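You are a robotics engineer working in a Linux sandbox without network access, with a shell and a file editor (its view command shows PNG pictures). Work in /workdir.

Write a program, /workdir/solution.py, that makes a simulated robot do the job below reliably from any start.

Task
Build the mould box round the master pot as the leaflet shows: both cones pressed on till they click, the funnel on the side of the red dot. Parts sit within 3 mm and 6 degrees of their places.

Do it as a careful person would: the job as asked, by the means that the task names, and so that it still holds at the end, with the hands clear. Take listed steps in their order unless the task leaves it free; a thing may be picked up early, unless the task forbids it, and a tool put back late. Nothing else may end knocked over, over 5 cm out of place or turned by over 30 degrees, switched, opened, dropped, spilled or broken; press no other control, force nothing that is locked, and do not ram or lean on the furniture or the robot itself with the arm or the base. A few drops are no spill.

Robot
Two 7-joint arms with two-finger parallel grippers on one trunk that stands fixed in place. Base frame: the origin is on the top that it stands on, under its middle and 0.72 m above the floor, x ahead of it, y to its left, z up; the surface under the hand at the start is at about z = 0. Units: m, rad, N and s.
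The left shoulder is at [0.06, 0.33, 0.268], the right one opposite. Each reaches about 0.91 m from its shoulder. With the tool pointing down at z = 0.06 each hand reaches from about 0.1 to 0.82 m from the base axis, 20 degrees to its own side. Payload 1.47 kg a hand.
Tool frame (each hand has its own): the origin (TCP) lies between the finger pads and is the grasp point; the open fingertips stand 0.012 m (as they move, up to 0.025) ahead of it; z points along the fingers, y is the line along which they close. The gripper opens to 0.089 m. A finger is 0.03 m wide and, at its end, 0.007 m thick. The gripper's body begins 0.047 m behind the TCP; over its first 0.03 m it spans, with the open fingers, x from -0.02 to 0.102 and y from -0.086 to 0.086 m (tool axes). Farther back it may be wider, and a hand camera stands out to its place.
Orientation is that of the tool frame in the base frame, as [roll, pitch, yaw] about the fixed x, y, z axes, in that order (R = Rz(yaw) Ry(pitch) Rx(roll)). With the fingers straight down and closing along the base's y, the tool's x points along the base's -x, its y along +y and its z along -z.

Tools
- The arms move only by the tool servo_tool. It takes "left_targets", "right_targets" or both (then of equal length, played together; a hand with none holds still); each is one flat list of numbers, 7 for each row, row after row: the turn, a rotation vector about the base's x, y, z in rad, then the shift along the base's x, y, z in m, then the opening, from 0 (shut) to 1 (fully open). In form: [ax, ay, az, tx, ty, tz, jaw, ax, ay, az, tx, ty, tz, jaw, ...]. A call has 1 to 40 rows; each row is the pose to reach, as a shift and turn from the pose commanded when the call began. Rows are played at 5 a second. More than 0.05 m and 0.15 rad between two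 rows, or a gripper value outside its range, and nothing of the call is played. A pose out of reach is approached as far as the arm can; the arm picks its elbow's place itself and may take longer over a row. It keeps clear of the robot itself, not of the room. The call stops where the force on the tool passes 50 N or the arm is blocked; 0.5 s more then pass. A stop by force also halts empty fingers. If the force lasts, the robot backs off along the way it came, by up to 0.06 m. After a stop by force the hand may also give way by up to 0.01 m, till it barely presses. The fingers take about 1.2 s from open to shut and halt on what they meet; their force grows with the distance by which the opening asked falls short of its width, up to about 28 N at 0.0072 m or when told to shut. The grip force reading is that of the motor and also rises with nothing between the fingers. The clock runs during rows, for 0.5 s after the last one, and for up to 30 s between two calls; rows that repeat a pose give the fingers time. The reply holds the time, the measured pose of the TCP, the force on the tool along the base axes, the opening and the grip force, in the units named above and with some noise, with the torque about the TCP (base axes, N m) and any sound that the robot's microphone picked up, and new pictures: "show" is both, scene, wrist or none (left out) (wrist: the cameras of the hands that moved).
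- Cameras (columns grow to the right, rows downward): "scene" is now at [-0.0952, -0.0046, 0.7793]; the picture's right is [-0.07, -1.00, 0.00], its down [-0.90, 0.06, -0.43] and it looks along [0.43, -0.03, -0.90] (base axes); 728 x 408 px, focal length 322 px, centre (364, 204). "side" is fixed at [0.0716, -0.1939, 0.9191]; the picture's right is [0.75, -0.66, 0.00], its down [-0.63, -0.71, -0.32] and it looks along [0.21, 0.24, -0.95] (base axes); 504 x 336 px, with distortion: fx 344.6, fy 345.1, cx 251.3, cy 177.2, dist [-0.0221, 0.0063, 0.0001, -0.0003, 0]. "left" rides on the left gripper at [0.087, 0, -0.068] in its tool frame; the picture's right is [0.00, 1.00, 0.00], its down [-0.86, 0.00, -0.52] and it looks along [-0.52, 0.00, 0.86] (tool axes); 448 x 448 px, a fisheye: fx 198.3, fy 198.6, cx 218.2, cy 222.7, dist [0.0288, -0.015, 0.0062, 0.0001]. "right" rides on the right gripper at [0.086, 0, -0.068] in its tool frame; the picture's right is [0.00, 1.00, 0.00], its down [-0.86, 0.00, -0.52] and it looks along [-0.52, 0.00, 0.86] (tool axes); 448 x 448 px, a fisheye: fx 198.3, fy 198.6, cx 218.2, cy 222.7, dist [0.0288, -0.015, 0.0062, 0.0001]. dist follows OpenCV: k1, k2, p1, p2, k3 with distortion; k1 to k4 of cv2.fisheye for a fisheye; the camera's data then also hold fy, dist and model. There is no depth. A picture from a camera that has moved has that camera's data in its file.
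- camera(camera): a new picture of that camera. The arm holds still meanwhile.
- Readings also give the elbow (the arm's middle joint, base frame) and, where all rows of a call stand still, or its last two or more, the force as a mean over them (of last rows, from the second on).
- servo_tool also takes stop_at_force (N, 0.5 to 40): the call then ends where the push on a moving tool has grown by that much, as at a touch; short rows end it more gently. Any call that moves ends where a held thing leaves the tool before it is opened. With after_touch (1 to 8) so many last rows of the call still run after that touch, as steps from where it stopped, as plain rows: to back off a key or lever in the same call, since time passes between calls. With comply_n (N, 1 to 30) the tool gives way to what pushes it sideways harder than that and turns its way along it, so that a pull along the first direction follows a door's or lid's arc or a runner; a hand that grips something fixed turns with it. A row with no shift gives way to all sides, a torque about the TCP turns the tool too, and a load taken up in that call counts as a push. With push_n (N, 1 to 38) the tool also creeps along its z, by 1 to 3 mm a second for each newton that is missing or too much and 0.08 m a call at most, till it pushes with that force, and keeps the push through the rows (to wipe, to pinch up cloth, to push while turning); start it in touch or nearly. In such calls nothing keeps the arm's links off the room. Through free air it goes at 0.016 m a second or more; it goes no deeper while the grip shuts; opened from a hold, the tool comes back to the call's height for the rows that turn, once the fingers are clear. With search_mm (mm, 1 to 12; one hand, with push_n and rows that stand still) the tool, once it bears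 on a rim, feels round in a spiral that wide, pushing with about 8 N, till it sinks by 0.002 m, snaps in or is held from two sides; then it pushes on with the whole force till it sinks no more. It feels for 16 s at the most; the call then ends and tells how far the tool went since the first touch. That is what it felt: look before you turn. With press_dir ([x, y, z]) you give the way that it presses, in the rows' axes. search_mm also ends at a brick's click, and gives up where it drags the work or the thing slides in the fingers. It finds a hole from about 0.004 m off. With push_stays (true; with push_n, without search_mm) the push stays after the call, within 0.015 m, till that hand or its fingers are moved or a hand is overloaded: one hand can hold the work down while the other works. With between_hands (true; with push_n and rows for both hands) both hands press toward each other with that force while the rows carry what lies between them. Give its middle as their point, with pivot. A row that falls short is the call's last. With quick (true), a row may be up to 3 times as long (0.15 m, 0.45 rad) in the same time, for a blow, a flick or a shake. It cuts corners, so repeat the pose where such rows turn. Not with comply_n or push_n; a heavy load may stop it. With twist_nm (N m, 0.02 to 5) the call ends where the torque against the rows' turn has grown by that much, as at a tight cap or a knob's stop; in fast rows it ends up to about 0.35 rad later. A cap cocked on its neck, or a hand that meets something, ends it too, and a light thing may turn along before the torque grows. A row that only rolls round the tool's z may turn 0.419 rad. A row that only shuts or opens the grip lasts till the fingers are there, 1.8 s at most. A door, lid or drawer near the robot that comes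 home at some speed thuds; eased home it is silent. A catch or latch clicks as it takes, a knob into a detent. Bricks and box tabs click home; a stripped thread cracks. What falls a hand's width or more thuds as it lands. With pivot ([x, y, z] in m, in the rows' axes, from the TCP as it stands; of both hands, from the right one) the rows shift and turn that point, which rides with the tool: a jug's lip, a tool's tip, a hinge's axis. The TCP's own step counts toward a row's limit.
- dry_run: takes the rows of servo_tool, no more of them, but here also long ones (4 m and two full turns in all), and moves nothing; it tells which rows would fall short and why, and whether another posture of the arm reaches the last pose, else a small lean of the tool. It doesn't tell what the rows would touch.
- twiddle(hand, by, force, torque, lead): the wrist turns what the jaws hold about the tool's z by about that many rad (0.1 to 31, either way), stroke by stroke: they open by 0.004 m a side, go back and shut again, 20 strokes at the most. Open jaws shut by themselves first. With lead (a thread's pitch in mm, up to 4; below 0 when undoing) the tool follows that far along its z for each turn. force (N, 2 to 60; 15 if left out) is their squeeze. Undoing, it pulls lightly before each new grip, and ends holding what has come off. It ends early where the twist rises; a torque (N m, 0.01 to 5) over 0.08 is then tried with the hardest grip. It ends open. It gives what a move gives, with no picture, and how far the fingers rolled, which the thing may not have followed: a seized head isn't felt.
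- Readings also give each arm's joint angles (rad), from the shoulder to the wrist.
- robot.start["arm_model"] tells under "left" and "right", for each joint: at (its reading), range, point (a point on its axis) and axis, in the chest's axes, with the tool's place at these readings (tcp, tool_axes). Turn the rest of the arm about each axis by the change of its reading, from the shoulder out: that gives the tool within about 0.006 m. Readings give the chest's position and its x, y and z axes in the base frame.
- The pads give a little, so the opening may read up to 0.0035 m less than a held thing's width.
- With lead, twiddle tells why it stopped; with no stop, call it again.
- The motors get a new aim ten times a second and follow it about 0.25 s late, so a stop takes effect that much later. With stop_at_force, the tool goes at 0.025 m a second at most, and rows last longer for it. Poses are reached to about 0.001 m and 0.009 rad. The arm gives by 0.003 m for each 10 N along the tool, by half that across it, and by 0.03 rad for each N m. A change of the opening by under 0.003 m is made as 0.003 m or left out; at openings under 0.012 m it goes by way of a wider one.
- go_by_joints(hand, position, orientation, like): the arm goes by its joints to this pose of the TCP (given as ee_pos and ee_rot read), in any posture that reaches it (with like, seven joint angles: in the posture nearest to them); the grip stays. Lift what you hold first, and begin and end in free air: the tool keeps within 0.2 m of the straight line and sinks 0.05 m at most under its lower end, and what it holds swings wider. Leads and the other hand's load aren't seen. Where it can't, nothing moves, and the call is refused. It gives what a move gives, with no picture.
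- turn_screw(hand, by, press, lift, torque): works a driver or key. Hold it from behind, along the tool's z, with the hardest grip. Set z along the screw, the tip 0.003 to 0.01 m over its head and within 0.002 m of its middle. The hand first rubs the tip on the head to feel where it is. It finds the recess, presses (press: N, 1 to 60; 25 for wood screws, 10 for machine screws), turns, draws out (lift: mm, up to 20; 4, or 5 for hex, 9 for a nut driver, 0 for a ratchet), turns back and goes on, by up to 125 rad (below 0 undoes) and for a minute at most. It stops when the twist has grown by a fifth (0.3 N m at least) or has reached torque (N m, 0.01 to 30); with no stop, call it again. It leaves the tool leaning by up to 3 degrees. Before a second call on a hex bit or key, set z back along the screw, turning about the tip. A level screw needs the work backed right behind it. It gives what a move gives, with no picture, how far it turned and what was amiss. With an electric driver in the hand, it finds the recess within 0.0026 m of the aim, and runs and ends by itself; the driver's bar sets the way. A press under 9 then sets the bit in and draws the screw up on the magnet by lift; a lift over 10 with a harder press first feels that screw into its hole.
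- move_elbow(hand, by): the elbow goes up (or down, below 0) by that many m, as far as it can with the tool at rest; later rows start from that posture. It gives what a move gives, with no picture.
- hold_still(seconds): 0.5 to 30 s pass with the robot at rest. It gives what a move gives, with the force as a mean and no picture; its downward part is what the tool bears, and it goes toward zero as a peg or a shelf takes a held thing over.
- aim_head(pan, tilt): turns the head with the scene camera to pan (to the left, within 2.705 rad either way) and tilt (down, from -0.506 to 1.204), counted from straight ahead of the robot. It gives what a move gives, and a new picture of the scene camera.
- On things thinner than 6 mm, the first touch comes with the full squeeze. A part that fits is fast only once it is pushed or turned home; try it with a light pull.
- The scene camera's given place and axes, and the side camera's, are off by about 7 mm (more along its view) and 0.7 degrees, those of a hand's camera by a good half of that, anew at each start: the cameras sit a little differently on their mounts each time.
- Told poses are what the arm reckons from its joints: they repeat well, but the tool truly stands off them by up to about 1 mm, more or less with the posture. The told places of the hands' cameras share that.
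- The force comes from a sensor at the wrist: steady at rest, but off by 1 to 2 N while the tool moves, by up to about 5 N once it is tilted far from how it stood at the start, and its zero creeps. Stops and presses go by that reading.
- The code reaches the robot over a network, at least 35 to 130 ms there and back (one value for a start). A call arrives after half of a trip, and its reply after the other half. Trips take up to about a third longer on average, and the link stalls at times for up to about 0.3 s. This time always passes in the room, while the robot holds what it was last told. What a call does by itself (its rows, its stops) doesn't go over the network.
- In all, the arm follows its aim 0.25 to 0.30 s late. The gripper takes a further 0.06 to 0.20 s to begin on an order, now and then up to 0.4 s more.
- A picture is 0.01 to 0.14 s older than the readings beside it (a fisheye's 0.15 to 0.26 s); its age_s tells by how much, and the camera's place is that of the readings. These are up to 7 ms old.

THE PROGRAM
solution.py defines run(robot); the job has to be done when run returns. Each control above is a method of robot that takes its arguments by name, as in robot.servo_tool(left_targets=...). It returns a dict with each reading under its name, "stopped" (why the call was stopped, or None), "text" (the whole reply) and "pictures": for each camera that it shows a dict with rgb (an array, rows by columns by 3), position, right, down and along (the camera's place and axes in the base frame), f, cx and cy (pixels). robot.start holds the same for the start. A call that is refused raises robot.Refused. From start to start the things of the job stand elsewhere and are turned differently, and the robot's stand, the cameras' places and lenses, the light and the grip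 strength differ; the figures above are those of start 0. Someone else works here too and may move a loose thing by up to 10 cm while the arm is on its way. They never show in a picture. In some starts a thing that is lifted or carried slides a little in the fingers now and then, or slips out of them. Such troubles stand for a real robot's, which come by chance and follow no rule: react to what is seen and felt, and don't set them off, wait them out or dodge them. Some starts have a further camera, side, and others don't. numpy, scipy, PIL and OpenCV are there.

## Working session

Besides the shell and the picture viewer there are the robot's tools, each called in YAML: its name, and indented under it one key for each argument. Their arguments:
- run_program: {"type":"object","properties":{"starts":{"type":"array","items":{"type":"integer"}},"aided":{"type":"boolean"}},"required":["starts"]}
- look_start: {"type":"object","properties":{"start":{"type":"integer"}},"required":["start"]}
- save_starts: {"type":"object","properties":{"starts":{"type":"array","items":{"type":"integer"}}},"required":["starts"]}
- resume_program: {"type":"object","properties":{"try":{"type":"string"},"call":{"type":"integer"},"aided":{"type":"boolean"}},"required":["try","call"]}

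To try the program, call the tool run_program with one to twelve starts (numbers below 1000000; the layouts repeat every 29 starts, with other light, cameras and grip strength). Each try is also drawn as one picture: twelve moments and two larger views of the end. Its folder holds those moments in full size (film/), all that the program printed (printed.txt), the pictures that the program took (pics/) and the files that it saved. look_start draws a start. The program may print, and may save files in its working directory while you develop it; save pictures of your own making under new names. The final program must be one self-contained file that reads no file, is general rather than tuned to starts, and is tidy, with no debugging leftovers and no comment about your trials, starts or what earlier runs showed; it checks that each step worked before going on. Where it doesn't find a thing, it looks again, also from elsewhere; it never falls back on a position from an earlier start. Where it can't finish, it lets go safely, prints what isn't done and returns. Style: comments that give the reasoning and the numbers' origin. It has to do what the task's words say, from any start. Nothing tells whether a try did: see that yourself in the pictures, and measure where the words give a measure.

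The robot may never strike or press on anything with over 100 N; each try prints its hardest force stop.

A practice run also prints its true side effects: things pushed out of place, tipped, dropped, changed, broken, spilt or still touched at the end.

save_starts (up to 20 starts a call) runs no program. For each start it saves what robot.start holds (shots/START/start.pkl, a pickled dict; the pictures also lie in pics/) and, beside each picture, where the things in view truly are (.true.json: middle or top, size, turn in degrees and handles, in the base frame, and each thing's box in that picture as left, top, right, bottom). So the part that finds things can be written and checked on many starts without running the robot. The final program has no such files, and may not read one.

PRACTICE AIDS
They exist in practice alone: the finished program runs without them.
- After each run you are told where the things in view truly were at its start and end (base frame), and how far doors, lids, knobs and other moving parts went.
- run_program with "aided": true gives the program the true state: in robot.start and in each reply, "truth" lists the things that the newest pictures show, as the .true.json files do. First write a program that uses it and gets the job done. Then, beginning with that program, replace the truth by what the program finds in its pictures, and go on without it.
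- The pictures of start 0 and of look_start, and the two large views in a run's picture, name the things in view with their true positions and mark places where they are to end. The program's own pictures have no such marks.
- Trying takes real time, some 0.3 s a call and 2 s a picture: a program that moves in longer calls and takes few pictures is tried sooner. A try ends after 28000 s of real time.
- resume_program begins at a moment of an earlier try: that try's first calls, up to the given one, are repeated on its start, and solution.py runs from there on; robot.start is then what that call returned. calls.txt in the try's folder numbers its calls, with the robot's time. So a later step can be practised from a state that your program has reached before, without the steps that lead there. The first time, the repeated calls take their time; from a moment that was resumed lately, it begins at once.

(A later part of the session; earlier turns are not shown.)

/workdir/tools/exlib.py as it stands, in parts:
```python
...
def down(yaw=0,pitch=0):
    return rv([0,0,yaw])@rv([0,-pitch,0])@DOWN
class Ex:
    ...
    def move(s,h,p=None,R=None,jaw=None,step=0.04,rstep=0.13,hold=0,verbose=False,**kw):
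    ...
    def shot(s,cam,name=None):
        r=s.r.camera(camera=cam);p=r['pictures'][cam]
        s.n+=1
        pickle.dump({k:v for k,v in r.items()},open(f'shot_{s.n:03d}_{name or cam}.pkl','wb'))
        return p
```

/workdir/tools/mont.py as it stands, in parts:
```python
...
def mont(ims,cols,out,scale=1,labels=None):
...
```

View /workdir/view/a.png

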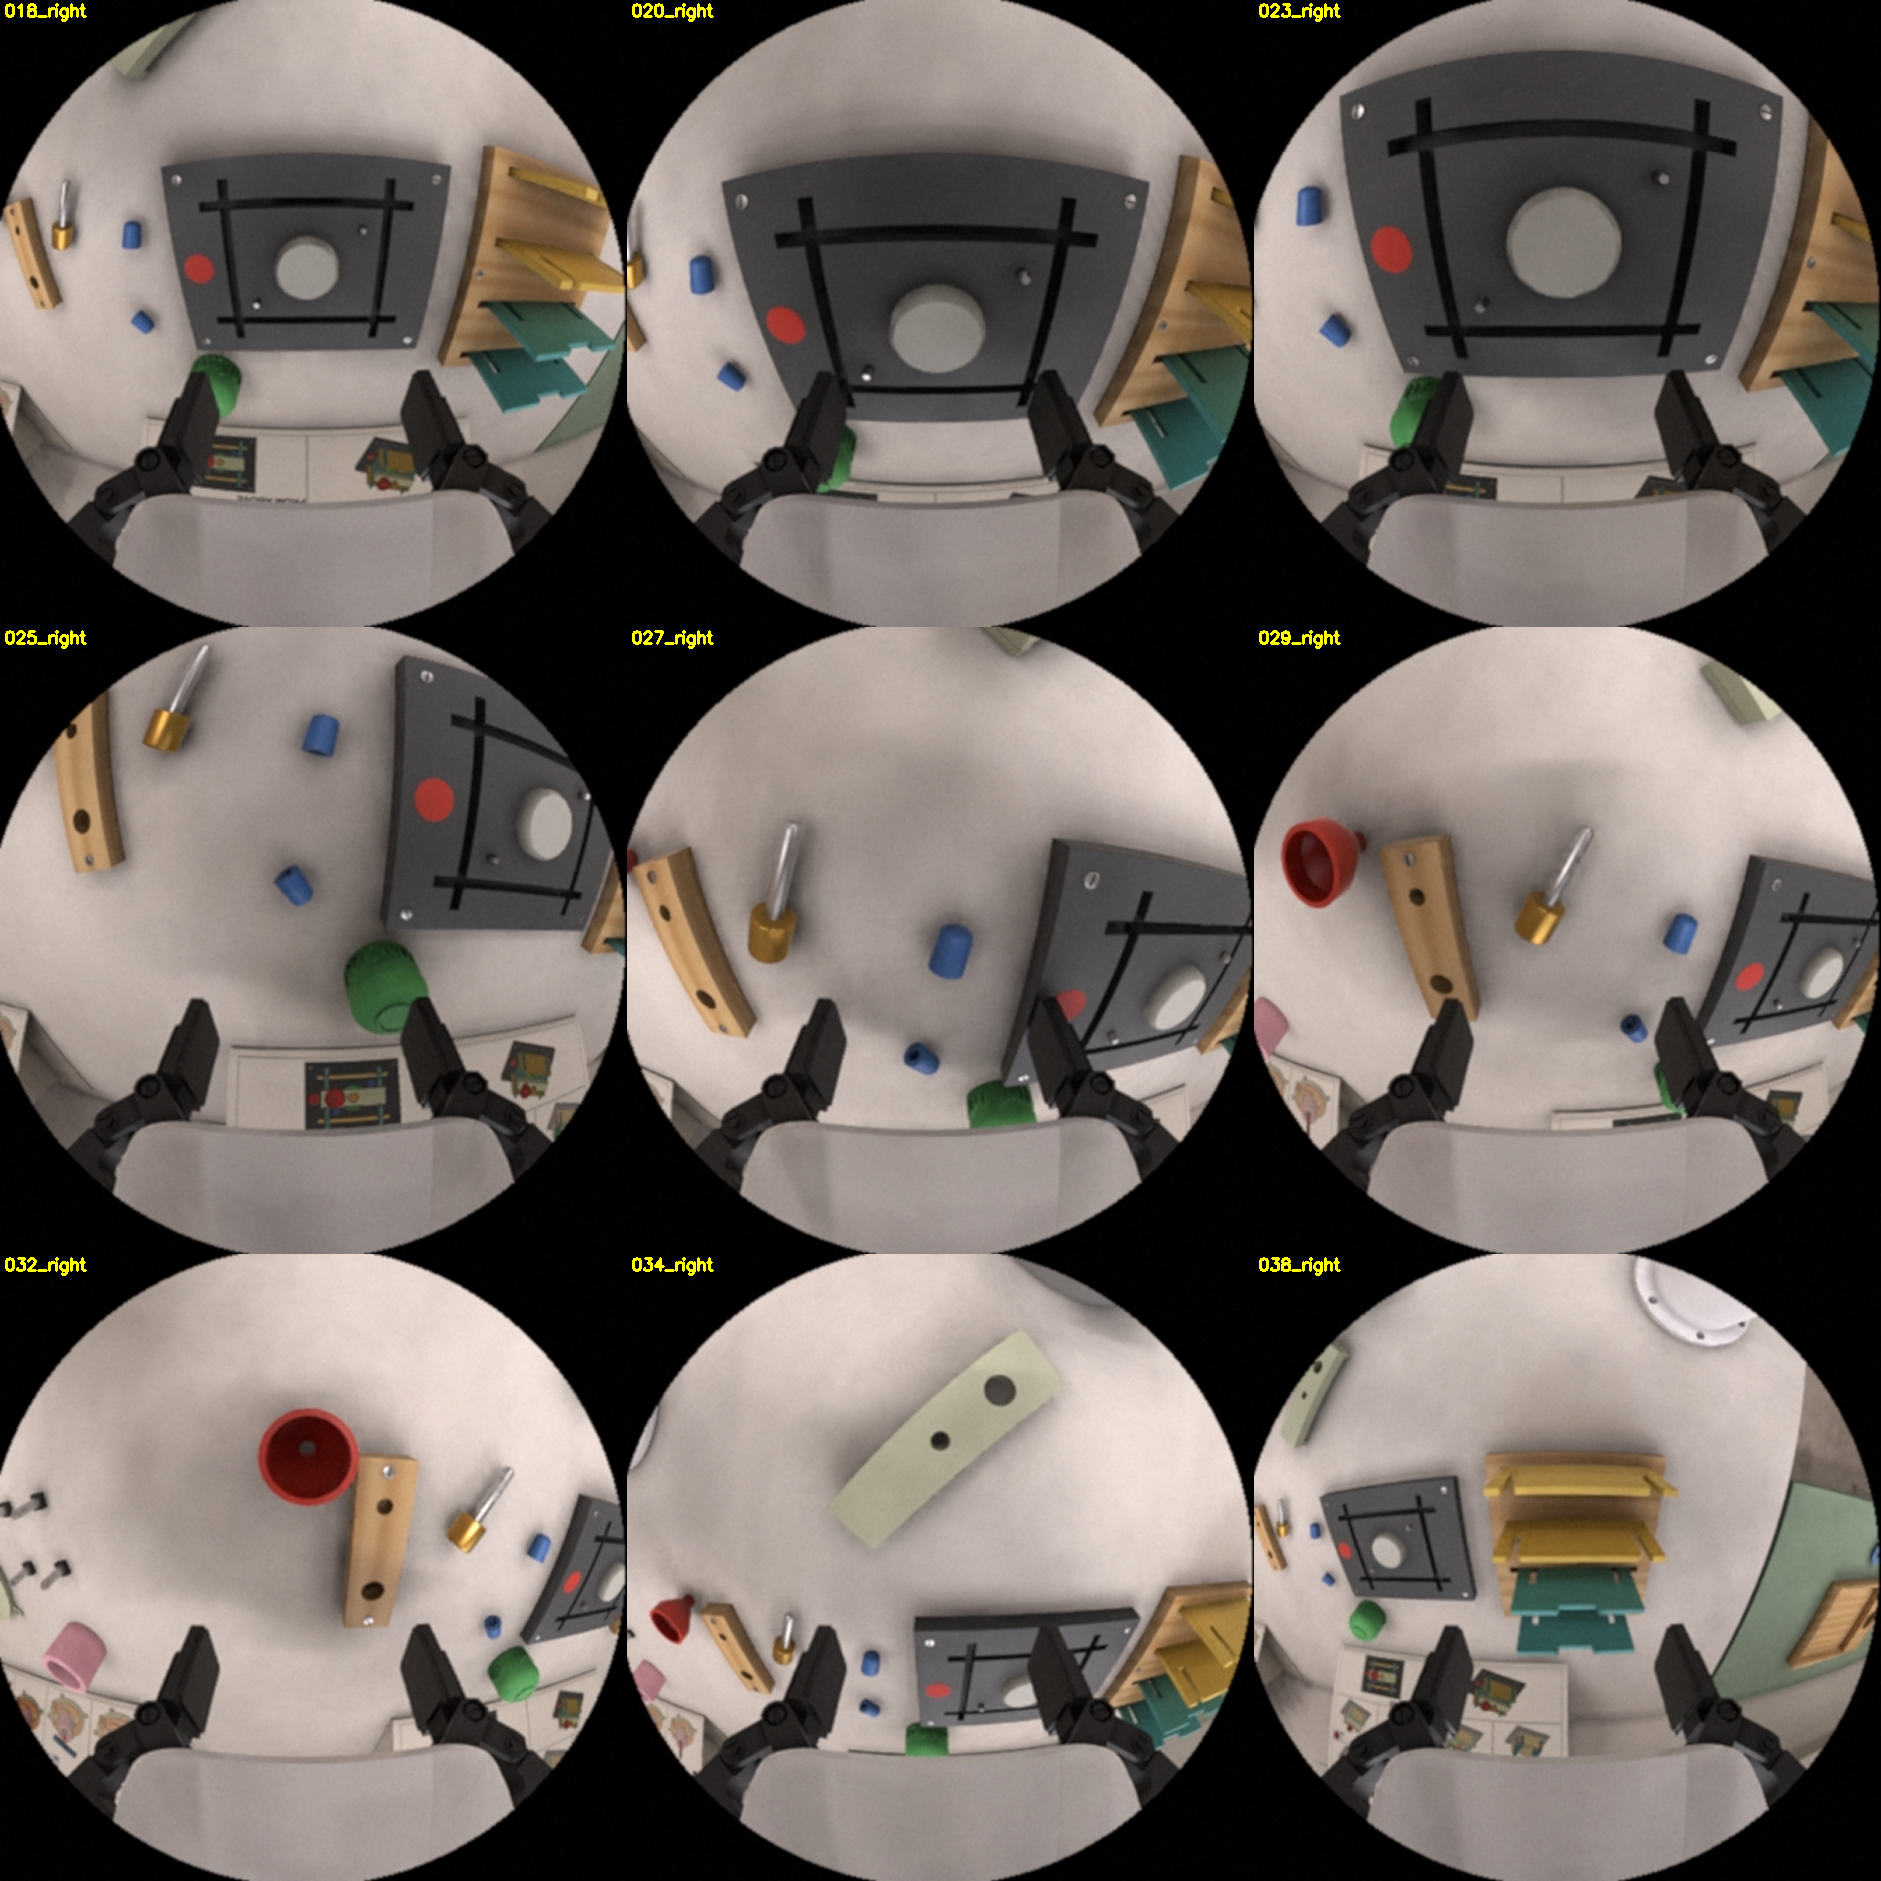

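View /workdir/runs/004_start0/film.png

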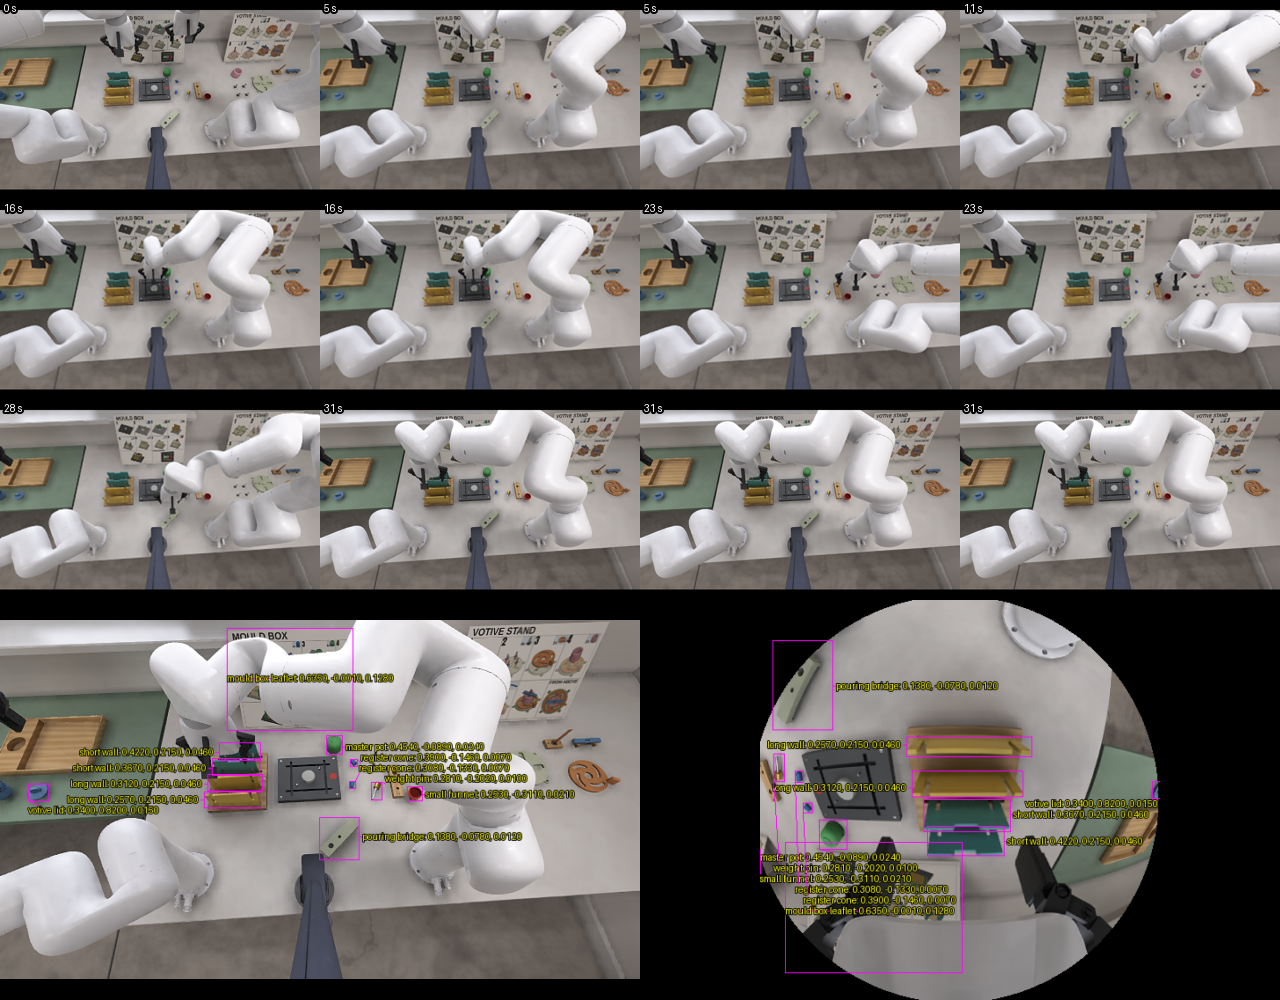

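```bash
cd /workdir; cat tools/exlib.py > solution.py; cat >> solution.py <<'E'
def camto(e,h,c,R):
    e.move(h,np.array(c)-R@np.array([0.087,0,-0.068]),R); e.shot(h)
def run(robot):
    e=Ex(robot)
    e.move('left',[0.3,0.6,0.35])
    R=down(0,0.95)
    n=np.array([-0.866,0,0.5]);u=np.array([0.5,0,0.866])
    e.move('right',[0.55,-0.15,0.3],R)
    for s,ys in((0.225,(-0.155,-0.05,0.05,0.155)),(0.135,(0.155,0.05,-0.05,-0.155)),(0.045,(0.1,-0.1))):
        for y in ys:
            camto(e,'right',np.array([0.541,y,0])+u*(s-0.015)+n*0.108,R)
    e.move('right',[0.45,-0.05,0.22],down())
    # walls from the side / front
    camto(e,'right',[0.14,0.215,0.22],down(0,0.0))
    camto(e,'right',[0.15,0.215,0.15],down(0,0.5))
    e.move('right',[0.33,0.2,0.22],down())
    camto(e,'right',[0.257,0.215,0.185],down(0,0.0))
    camto(e,'right',[0.33,0.215,0.185],down(0,0.0))
    camto(e,'right',[0.42,0.215,0.185],down(0,0.0))
    e.move('right',[0.33,0.0,0.22],down())
    camto(e,'right',[0.34,0.0,0.11],down(0,0.0))
    camto(e,'right',[0.30,0.0,0.11],down(0,0.0))
    camto(e,'right',[0.34,0.05,0.11],down(0,0.0))
    camto(e,'right',[0.34,-0.05,0.11],down(0,0.0))
    camto(e,'right',[0.24,-0.0,0.11],down(0,0.0))
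    camto(e,'right',[0.2,-0.01,0.11],down(0,0.0))
    camto(e,'right',[0.14,-0.08,0.11],down(0,0.0))
E
cat > tools/cam.py <<'E'
import numpy as np,cv2,json,pickle
def load(png):
    d=json.load(open(png[:-4]+'.json'));d['rgb']=cv2.imread(png)[...,::-1].copy()
    for k in('position','right','down','along'): d[k]=np.array(d[k])
    return d
def proj(p,X):
    X=np.asarray(X,float)-p['position']
    x,y,z=X@p['right'],X@p['down'],X@p['along']
    if p.get('model')=='fisheye':
        r=np.hypot(x,y)+1e-12;t=np.arctan2(r,z);k=p['dist'];t2=t*t
        d=t*(1+t2*(k[0]+t2*(k[1]+t2*(k[2]+t2*k[3]))))/r
        return np.stack([p['cx']+p['f']*x*d,p['cy']+p['fy']*y*d],-1)
    return np.stack([p['cx']+p['f']*x/z,p['cy']+p['f']*y/z],-1)
def ray(p,uv):
    uv=np.asarray(uv,float)
    x=(uv[...,0]-p['cx'])/p['f'];y=(uv[...,1]-p['cy'])/p.get('fy',p['f'])
    if p.get('model')=='fisheye':
        d=np.hypot(x,y)+1e-12;t=d.copy();k=p['dist']
        for _ in range(8):
            t2=t*t;t=d/(1+t2*(k[0]+t2*(k[1]+t2*(k[2]+t2*k[3]))))
        x,y,z=x/d*np.sin(t),y/d*np.sin(t),np.cos(t)
    else: z=np.ones_like(x)
    v=x[...,None]*p['right']+y[...,None]*p['down']+z[...,None]*p['along']
    return v/np.linalg.norm(v,axis=-1,keepdims=True)
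def ortho(p,c,ex,ey,w,h,res,grid=None):
    a=(np.arange(int(w/res))+.5)*res-w/2;b=(np.arange(int(h/res))+.5)*res-h/2
    X=np.array(c)+a[None,:,None]*np.array(ex)+b[:,None,None]*np.array(ey)
    uv=proj(p,X).astype(np.float32)
    im=cv2.remap(p['rgb'],uv[...,0],uv[...,1],cv2.INTER_CUBIC)[...,::-1].copy()
    if grid:
        for k in range(-30,31):
            for j in range(-30,31):
                cv2.circle(im,(int(round((k*grid+w/2)/res-.5)),int(round((j*grid+h/2)/res-.5))),2 if k==0 or j==0 else 1,(255,0,255),-1)
    return im
E
```

```text
(no output)
```

run_program:
  starts: [0]

```text
start 0: the program ran to its end; ended at 47 s after 49 calls; force stops 0; side effects: none; picture: runs/005_start0/film.png
truly, at the start (base frame, m): master pot middle [0.454, -0.089, 0.024], turned 87.0 degrees; long wall middle [0.257, 0.215, 0.046], turned -90.0 degrees; short wall middle [0.367, 0.215, 0.046], turned -90.0 degrees; long wall middle [0.312, 0.215, 0.046], turned -90.0 degrees; short wall middle [0.422, 0.215, 0.046], turned -90.0 degrees; pouring bridge middle [0.138, -0.078, 0.012], turned 133.0 degrees; weight pin middle [0.281, -0.202, 0.01], turned 63.0 degrees; small funnel middle [0.253, -0.311, 0.021], turned -108.0 degrees; register cone middle [0.308, -0.133, 0.007], turned 166.0 degrees; register cone middle [0.39, -0.146, 0.007], turned 33.0 degrees; mould box leaflet middle [0.635, -0.001, 0.128], turned -91.0 degrees
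truly, at the end (base frame, m): master pot middle [0.465, -0.111, 0.024], turned 101.0 degrees; long wall middle [0.257, 0.215, 0.046], turned -90.0 degrees; short wall middle [0.367, 0.215, 0.046], turned -90.0 degrees; long wall middle [0.312, 0.215, 0.046], turned -90.0 degrees; short wall middle [0.422, 0.215, 0.046], turned -90.0 degrees; pouring bridge middle [0.138, -0.078, 0.012], turned 133.0 degrees; weight pin middle [0.281, -0.202, 0.01], turned 63.0 degrees; small funnel middle [0.253, -0.311, 0.021], turned -108.0 degrees; register cone middle [0.308, -0.133, 0.007], turned 166.0 degrees; register cone middle [0.39, -0.146, 0.007], turned 33.0 degrees; mould box leaflet middle [0.635, -0.001, 0.128], turned -91.0 degrees; votive lid middle [0.34, 0.82, 0.015], turned -70.0 degrees; sliding pin middle [0.267, -0.515, 0.016], turned -91.0 degrees; sliding pin middle [0.327, -0.515, 0.016], turned -83.0 degrees
[-0.    -0.     0.001] F [-0.1, -0.3, 0.0] op 0.0887 0.1 None t 4.0
right err [-0.1 -0.2 -0.4] [ 0.001 -0.    -0.002] F [0.4, -0.2, 0.3] op 0.0887 0.0 None t 6.2
right err [ 0.  -0.4 -0.2] [-0.001  0.004 -0.003] F [0.4, -0.1, 1.1] op 0.0887 0.0 None t 7.4
right err [ 0.3 -1.4  0.1] [ 0.     0.002 -0.001] F [0.3, -0.1, 0.3] op 0.0887 0.0 None t 9.5
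right err [-0.3 -0.2 -0.2] [-0.001  0.004 -0.001] F [0.6, 0.0, -0.2] op 0.0887 0.1 None t 10.9
right err [-0.6 -0.7 -0.1] [-0.001  0.004 -0.003] F [0.9, 0.2, -0.1] op 0.0887 0.1 None t 12.4
right err [ 0.3 -0.6  0.2] [-0.001  0.002 -0.003] F [0.4, -0.2, 0.6] op 0.0887 0.1 None t 14.5
right err [0.1 0.4 0.8] [-0.001  0.002 -0.003] F [0.8, 0.4, 0.4] op 0.0887 0.1 None t 16.6
right err [0.  1.5 0.4] [0.001 0.002 0.001] F [0.8, 0.2, 0.3] op 0.0887 0.1 None t 17.9
right err [-0.1  0.4  0.1] [ 0.001  0.002 -0.   ] F [0.6, -0.2, 0.7] op 0.0887 0.0 None t 19.3
right err [ 0.1 -0.8 -0.1] [-0.001  0.003 -0.003] F [0.7, 0.0, 0.4] op 0.0887 0.1 None t 22.2
right err [-0.2  0.1  0.2] [0.002 0.002 0.001] F [0.5, 0.1, 0.0] op 0.0887 0.0 None t 23.9
right err [ 0.  -0.3 -0.1] [0.002 0.    0.008] F [0.7, -0.1, 0.5] op 0.0887 0.1 None t 26.4
right err [-0.3 -0.2  0.5] [-0.002 -0.004  0.004] F [0.8, 0.1, 0.3] op 0.0887 0.1 None t 28.8
right err [0.3 0.2 0.8] [-0.001 -0.001 -0.004] F [0.4, 0.2, 0.1] op 0.0887 0.1 None t 30.5
right err [ 0.2 -0.3  0.3] [ 0.002 -0.002  0.004] F [0.6, -0.5, 0.3] op 0.0887 0.1 None t 32.1
right err [ 0.3 -0.9 -0.4] [-0.001 -0.     0.004] F [0.4, -0.5, 0.5] op 0.0887 0.1 None t 33.3
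right err [-0.2 -0.2  0.7] [0.002 0.    0.004] F [0.5, -0.5, 0.5] op 0.0887 0.0 None t 34.4
right err [-0.2 -0.6  0.1] [0.002 0.    0.004] F [0.5, -0.1, 0.3] op 0.0887 0.0 None t 35.7
right err [-0.4 -0.6 -0.2] [ 0.006 -0.005  0.004] F [0.6, -0.6, 0.3] op 0.0887 0.0 None t 38.0
right err [ 0.2 -0.4 -0.5] [0.    0.    0.004] F [0.1, -0.2, 0.1] op 0.0887 0.1 None t 40.0
right err [ 0.5 -0.3  0.8] [ 0.004 -0.004  0.004] F [0.7, -0.5, 0.1] op 0.0887 0.0 None t 41.1
right err [ 0.2 -0.3 -0.4] [0.001 0.    0.004] F [0.3, -0.1, 0.2] op 0.0887 0.0 None t 42.2
right err [-0.4 -0.5  0.3] [ 0.005 -0.002  0.004] F [0.0, -0.3, -0.1] op 0.0887 0.0 None t 43.5
right err [ 0.1 -0.7 -0.3] [-0.001 -0.003  0.002] F [0.3, -0.6, 0.4] op 0.0887 0.1 None t 44.8
right err [-0.2  0.1  0.3] [ 0.002 -0.003  0.006] F [0.8, -0.4, 0.8] op 0.0887 0.0 None t 45.9
right err [-0.4 -0.6  0.3] [ 0.004 -0.003  0.006] F [0.3, -0.4, 0.4] op 0.0887 0.0 None t 47.2
```

```bash
cd /workdir; python - <<'E'
import sys,glob;sys.path.insert(0,'tools')
from cam import *;from mont import mont
F=sorted(glob.glob('runs/005_start0/pics/*right.png'))[1:]
u=np.array([0.5,0,0.866]);ims=[];k=0
for s,ys in((0.225,(-0.155,-0.05,0.05,0.155)),(0.135,(0.155,0.05,-0.05,-0.155)),(0.045,(0.1,-0.1))):
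    row=[]
    for y in ys:
        row.append((-y,ortho(load(F[k]),np.array([0.541,y,0])+u*s,[0,-1,0],-u,0.125,0.11,0.00032)));k+=1
    ims+=[r[1] for r in sorted(row,key=lambda r:r[0])]
mont(ims,4,'view/a.png')
E
```

```text
(no output)
```

View /workdir/view/a.png

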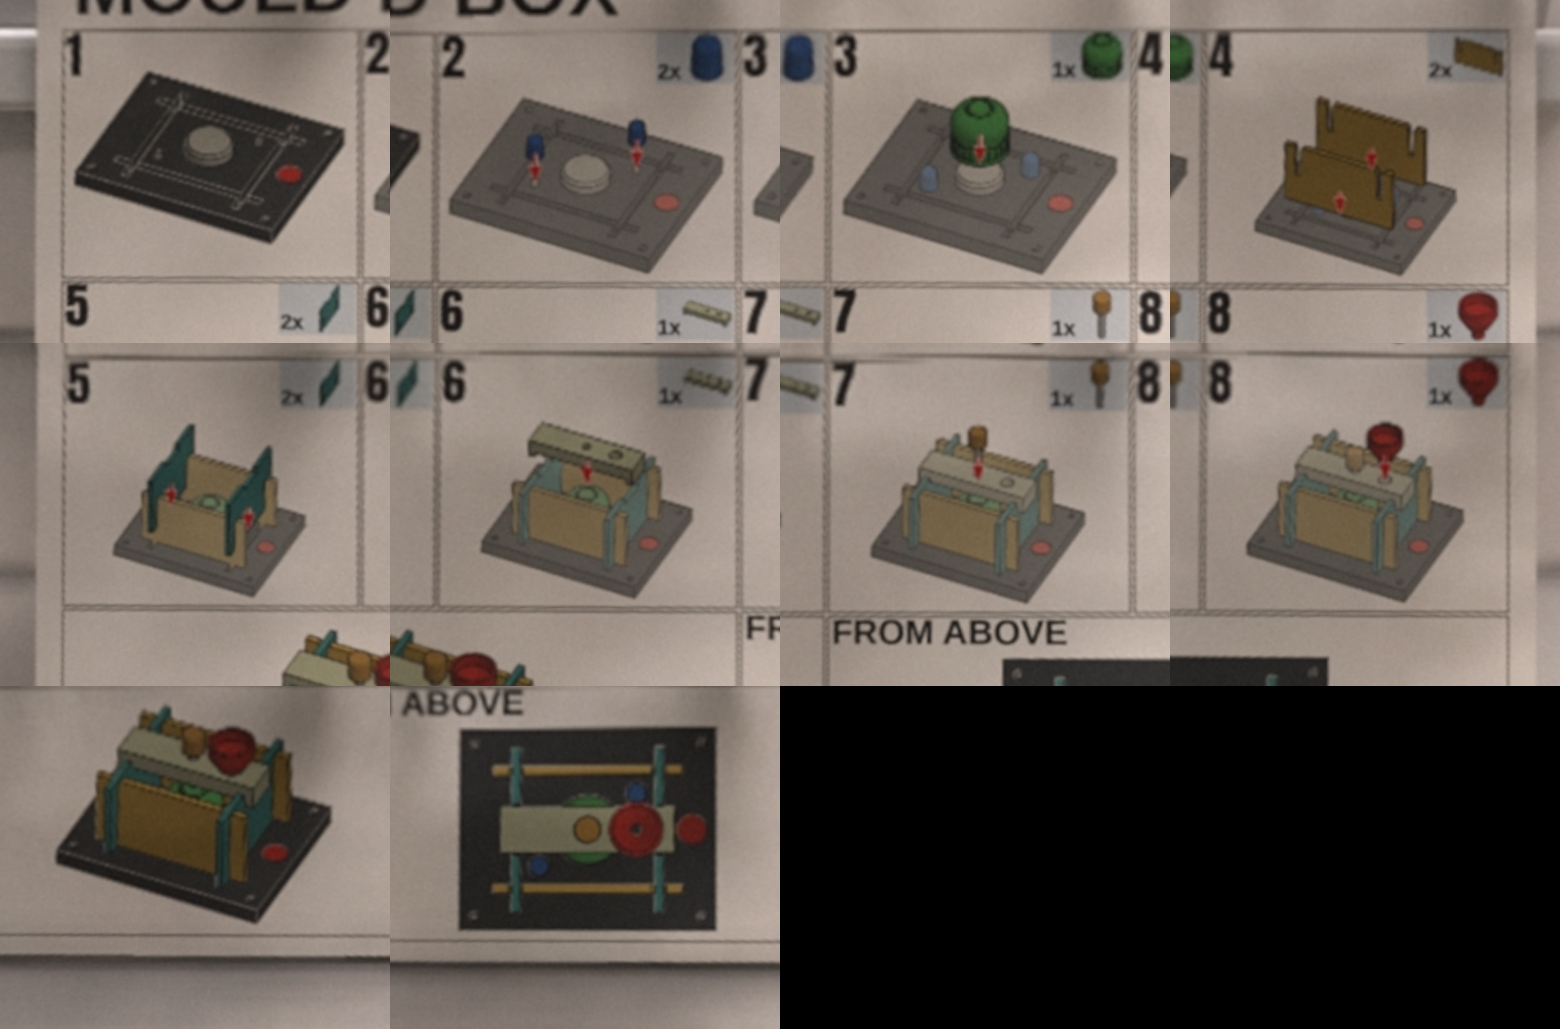

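```bash
cd /workdir; python - <<'E'
import sys,glob;sys.path.insert(0,'tools')
from cam import *;from mont import mont
F=sorted(glob.glob('runs/005_start0/pics/*right.png'))[11:]
print(F)
mont([cv2.imread(f) for f in F[:5]+F[9:10]],3,'view/a.png',1.3)
mont([ortho(load(f),[0.34,0,0.016],[0,-1,0],[-1,0,0],0.22,0.18,0.0003,0.01) for f in F[5:9]],2,'view/b.png')
E
```

```text
['runs/005_start0/pics/029_right.png', 'runs/005_start0/pics/032_right.png', 'runs/005_start0/pics/035_right.png', 'runs/005_start0/pics/037_right.png', 'runs/005_start0/pics/040_right.png', 'runs/005_start0/pics/043_right.png', 'runs/005_start0/pics/046_right.png', 'runs/005_start0/pics/048_right.png', 'runs/005_start0/pics/050_right.png', 'runs/005_start0/pics/052_right.png', 'runs/005_start0/pics/054_right.png', 'runs/005_start0/pics/057_right.png']
```

View /workdir/view/a.png

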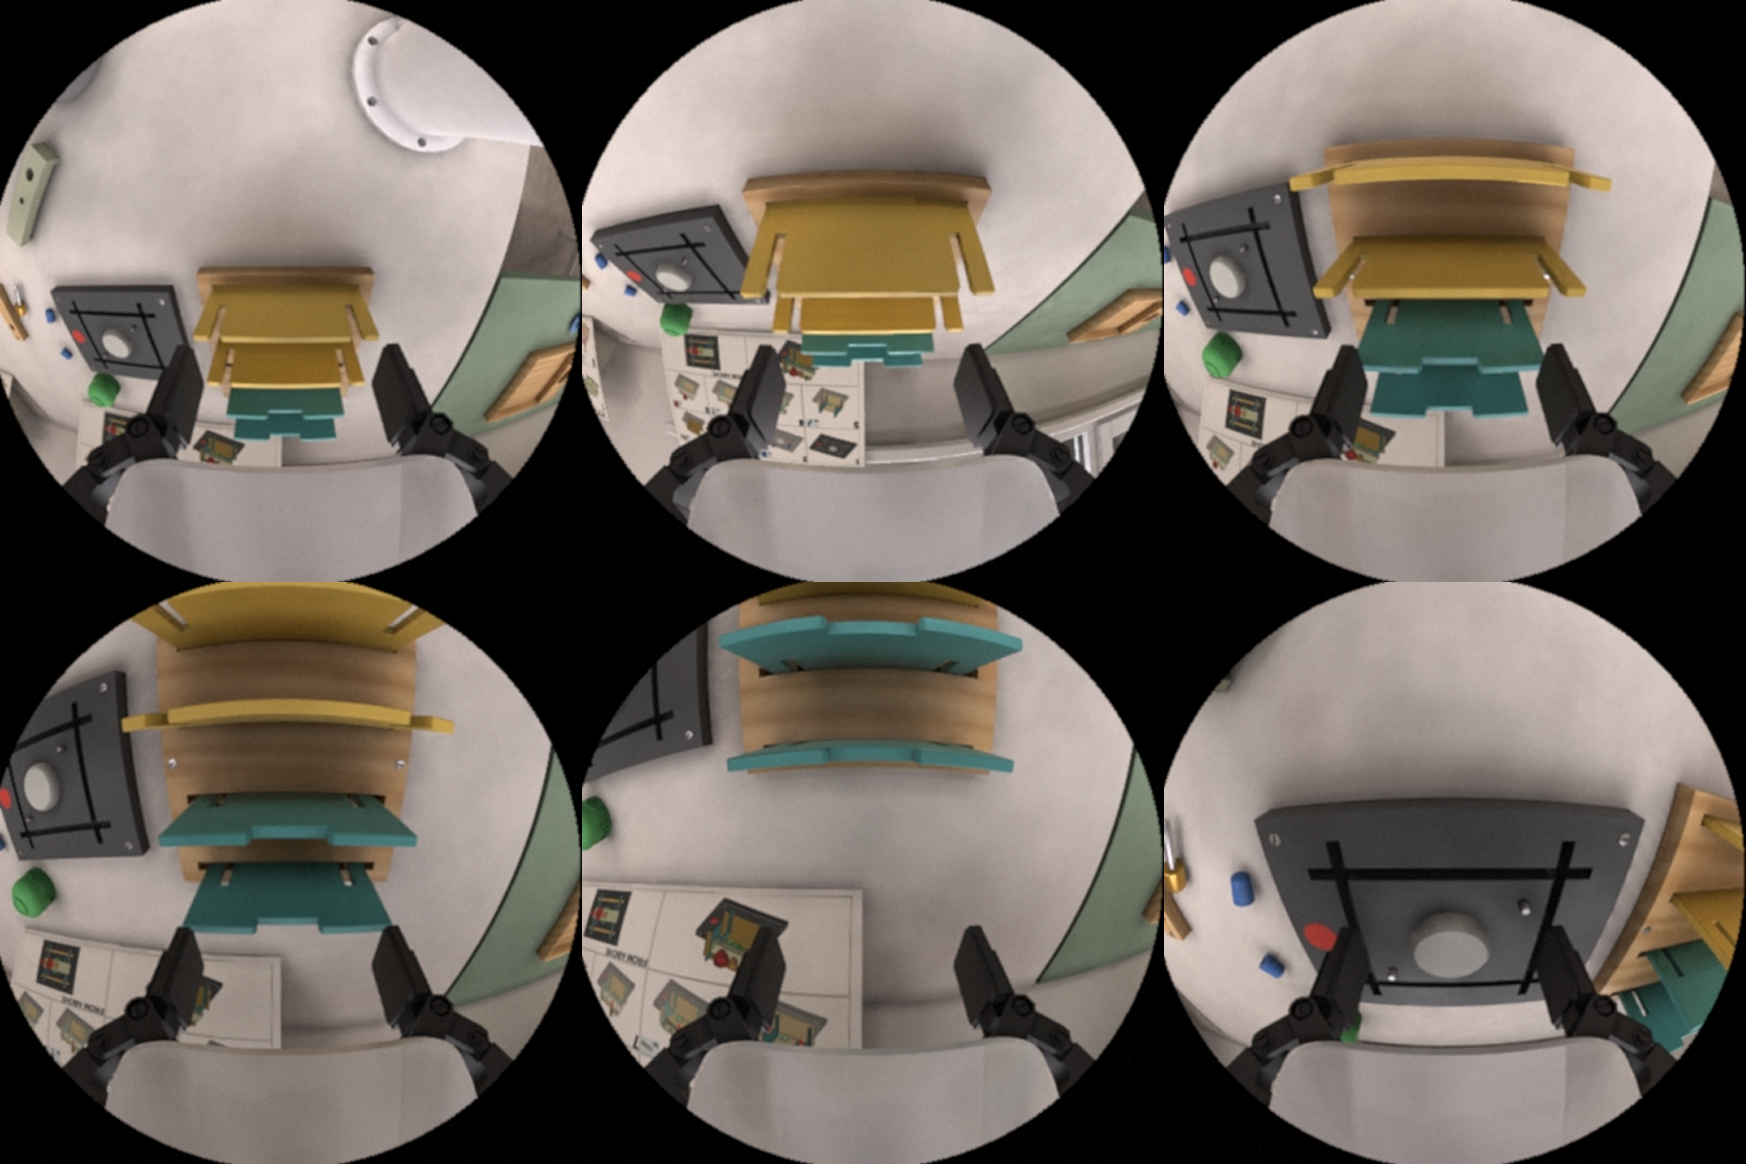

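View /workdir/view/b.png

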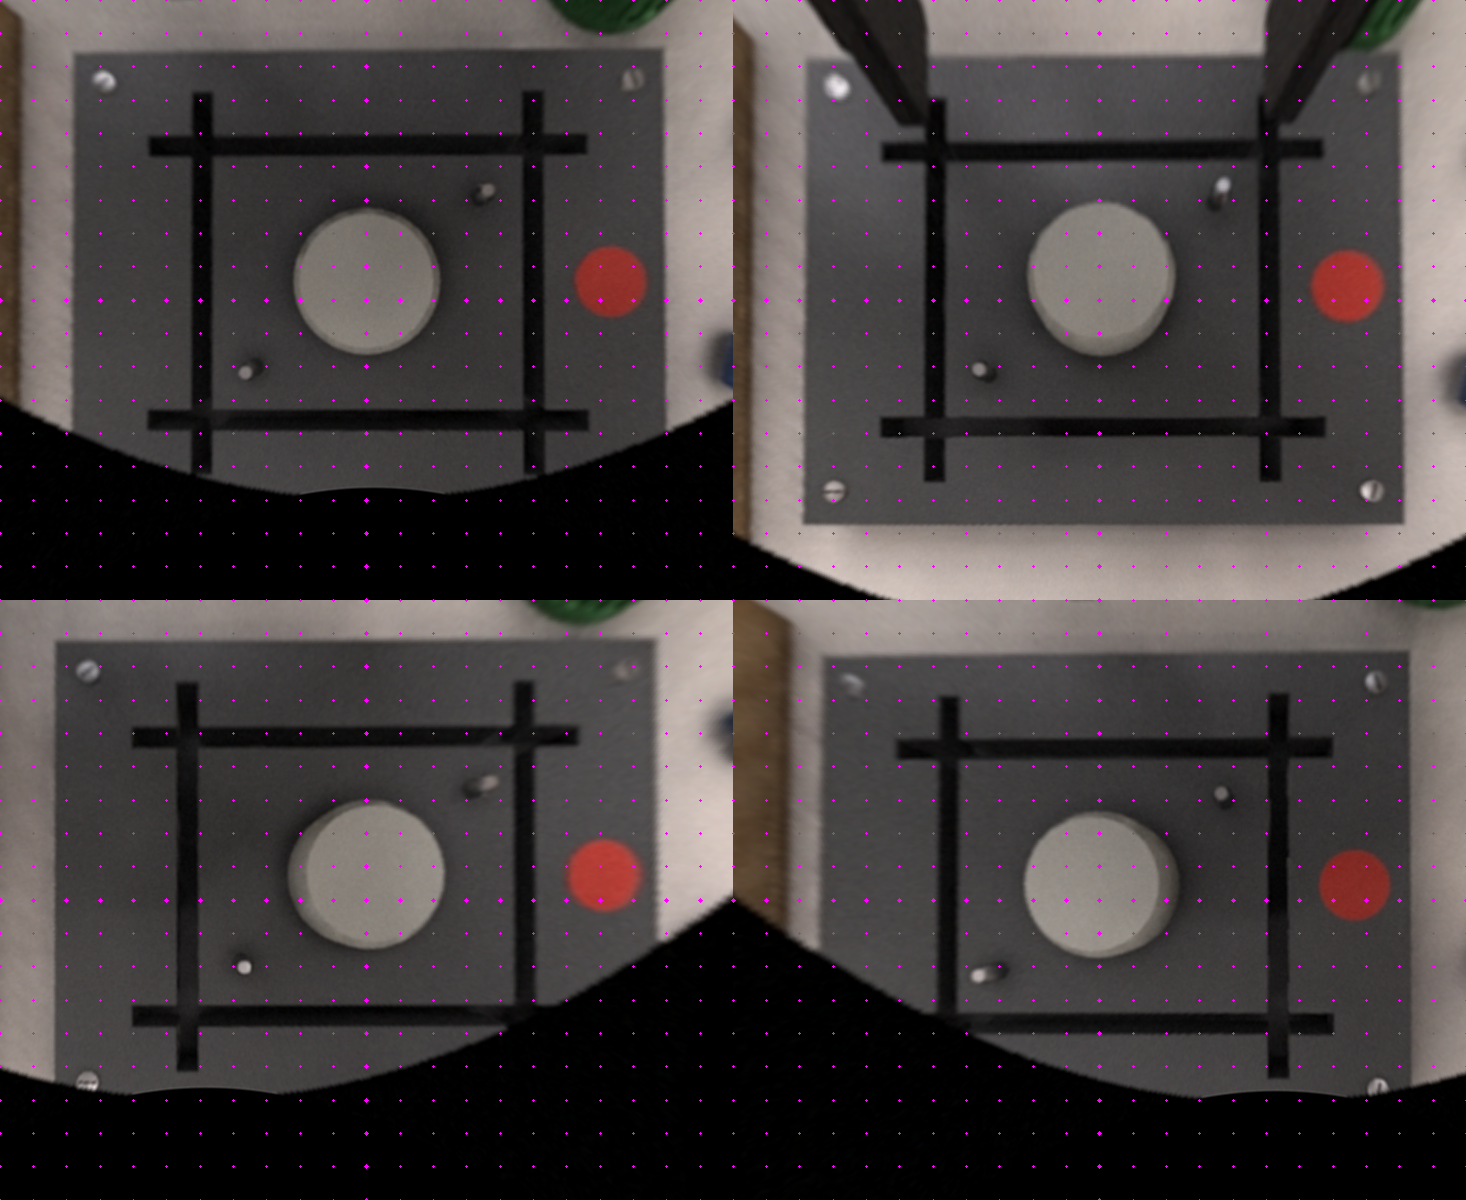

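```bash
cd /workdir; cat tools/exlib.py > solution.py; cat >> solution.py <<'E'
def camto(e,h,c,R):
    e.move(h,np.array(c)-R@np.array([0.087,0,-0.068]),R,hold=1); e.shot(h)
def touch(e,h,p,z0,R,jaw,name):
    e.move(h,[p[0],p[1],z0],R,jaw=jaw,hold=6)
    r=e.move(h,[p[0],p[1],z0-0.03],R,stop_at_force=3,step=0.002)
    print('TOUCH',name,r[h+'_ee_pos'],r[h+'_force'],r[h+'_opening'],r['stopped'])
    if name=='t0':print(r['text'])
    e.move(h,[p[0],p[1],z0+0.01],R)
def run(robot):
    e=Ex(robot)
    e.move('left',[0.3,0.6,0.35])
    C=np.array([0.345,0,0])
    e.move('right',[0.42,0,0.15],down(0))
    for yaw,pit,z,back in((0,0,0.14,0.04),(0,0.35,0.16,0.09),(-0.8,0,0.19,0.04),(-1.57,0,0.18,0.04),(-2.3,0,0.14,0.04),(-3.14,0,0.14,0.04),(-3.14,-0.45,0.16,-0.03),(-3.9,0,0.18,0.04),(-3.14,0,0.24,0.08)):
        R=down(yaw,pit)
        c=C-back*np.array([np.cos(yaw),np.sin(yaw),0])+[0,0,z]
        camto(e,'right',c,R)
        print(e.last['right_joint angles'])
    R=down(-3.14)
    e.move('right',[0.3,0,0.08],R,jaw=0)
    touch(e,'right',[0.345,0.0],0.065,R,0,'boss')
    touch(e,'right',[0.345,0.075],0.055,R,0,'plate')
    e.move('right',[0.2,0.05,0.08],R)
    for j in(0,0.15,0.3,0.45,0.6,0.8,1):
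        touch(e,'right',[0.2,0.05],0.035,R,j,'t%g'%j)
        e.shot('right','jaw')
    e.move('right',[0.3,-0.1,0.2],R)
    for rows in([0,0,1.5,0,0,0,1,0,0,3,0,0,0,1,0,0,4.5,0,0,0,1],[0,1.2,0,0.045,0.1,-0.14,1],[0,0,0,0.4,0.5,0,1],[0,0,0,-0.25,0.1,-0.15,1]):
        r=robot.dry_run(right_targets=rows);print({k:v for k,v in r.items()})
E
```

```text
(no output)
```

run_program:
  starts: [0]

```text
start 0: the program ran to its end; ended at 77 s after 61 calls; force stops 0; side effects: none; picture: runs/006_start0/film.png
truly, at the start (base frame, m): master pot middle [0.454, -0.089, 0.024], turned 87.0 degrees; long wall middle [0.257, 0.215, 0.046], turned -90.0 degrees; short wall middle [0.367, 0.215, 0.046], turned -90.0 degrees; long wall middle [0.312, 0.215, 0.046], turned -90.0 degrees; short wall middle [0.422, 0.215, 0.046], turned -90.0 degrees; pouring bridge middle [0.138, -0.078, 0.012], turned 133.0 degrees; weight pin middle [0.281, -0.202, 0.01], turned 63.0 degrees; small funnel middle [0.253, -0.311, 0.021], turned -108.0 degrees; register cone middle [0.308, -0.133, 0.007], turned 166.0 degrees; register cone middle [0.39, -0.146, 0.007], turned 33.0 degrees; mould box leaflet middle [0.635, -0.001, 0.128], turned -91.0 degrees
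truly, at the end (base frame, m): master pot middle [0.454, -0.089, 0.024], turned 87.0 degrees; long wall middle [0.257, 0.215, 0.046], turned -90.0 degrees; short wall middle [0.367, 0.215, 0.046], turned -90.0 degrees; long wall middle [0.312, 0.215, 0.046], turned -90.0 degrees; short wall middle [0.422, 0.215, 0.046], turned -90.0 degrees; pouring bridge middle [0.138, -0.078, 0.012], turned 133.0 degrees; weight pin middle [0.281, -0.202, 0.01], turned 63.0 degrees; small funnel middle [0.253, -0.311, 0.021], turned -108.0 degrees; register cone middle [0.308, -0.133, 0.007], turned 166.0 degrees; register cone middle [0.39, -0.146, 0.007], turned 33.0 degrees; mould box leaflet middle [0.635, -0.001, 0.128], turned -91.0 degrees; votive lid middle [0.34, 0.82, 0.015], turned -70.0 degrees
0.0, -0.2] op 0.0527 0.0 None t 62.8
right err [ 0.2 -0.6  0.5] [0.005 0.    0.007] F [0.5, 0.0, 0.4] op 0.0707 0.0 None t 64.8
right err [ 0.1 -0.6 13. ] [0.004 0.    0.007] F [0.6, 0.4, 0.8] op 0.0707 0.1 stopped in row 11 (right hand): the force on the tool changed by as much as was asked; the commanded pose now lies on the row's line, as far along as the tool got t 67.6
TOUCH t0.8 [0.2001, 0.0494, 0.018] [0.6, 0.4, 0.8] 0.0707 stopped in row 11 (right hand): the force on the tool changed by as much as was asked; the commanded pose now lies on the row's line, as far along as the tool got
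right err [ 0.  -0.7 -0.2] [-0.001  0.    -0.004] F [0.6, -0.3, 0.3] op 0.0707 0.0 None t 68.5
right err [-0.3 -0.6 -0.2] [-0.001  0.    -0.004] F [0.7, -0.4, 0.2] op 0.0887 0.0 None t 70.6
right err [-0.2  0.1  6.9] [-0.002  0.    -0.004] F [0.5, -0.1, 0.9] op 0.0887 0.0 stopped in row 14 (right hand): the force on the tool changed by as much as was asked; the commanded pose now lies on the row's line, as far along as the tool got t 74.0
TOUCH t1 [0.1998, 0.0501, 0.0119] [0.5, -0.1, 0.9] 0.0887 stopped in row 14 (right hand): the force on the tool changed by as much as was asked; the commanded pose now lies on the row's line, as far along as the tool got
right err [-0.1 -0.5 -0.4] [-0.001 -0.    -0.002] F [0.7, -0.4, 0.0] op 0.0887 0.1 None t 74.8
right err [ 0.5 -0.3 -0.6] [0.008 0.005 0.   ] F [0.3, 0.0, 0.2] op 0.0887 0.1 None t 76.7
{'stopped': None, 'text': 'every row is in reach', 'every row is in reach': '', 'pictures': {}}
{'stopped': None, 'text': 'every row is in reach', 'every row is in reach': '', 'pictures': {}}
{'stopped': None, 'text': 'right hand would fall short: row 1 (row 1: the arm is stretched; short by 0.272 m and 0.0 rad; no clear posture reaches the last pose from here)', 'right hand would fall short': 'row 1 (row 1: the arm is stretched; short by 0.272 m and 0.0 rad; no clear posture reaches the last pose from here)', 'pictures': {}}
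{'stopped': None, 'text': "right hand would fall short: row 1 (row 1: the arm would meet the robot's body; short by 0.018 m and 0.0 rad; no clear posture reaches the last pose from here; it does with the tool turned by [0.0, 0.262, 0.0] rad about the base axes)", 'right hand would fall short': "row 1 (row 1: the arm would meet the robot's body; short by 0.018 m and 0.0 rad; no clear posture reaches the last pose from here; it does with the tool turned by [0.0, 0.262, 0.0] rad about the base axes)", 'pictures': {}}
```

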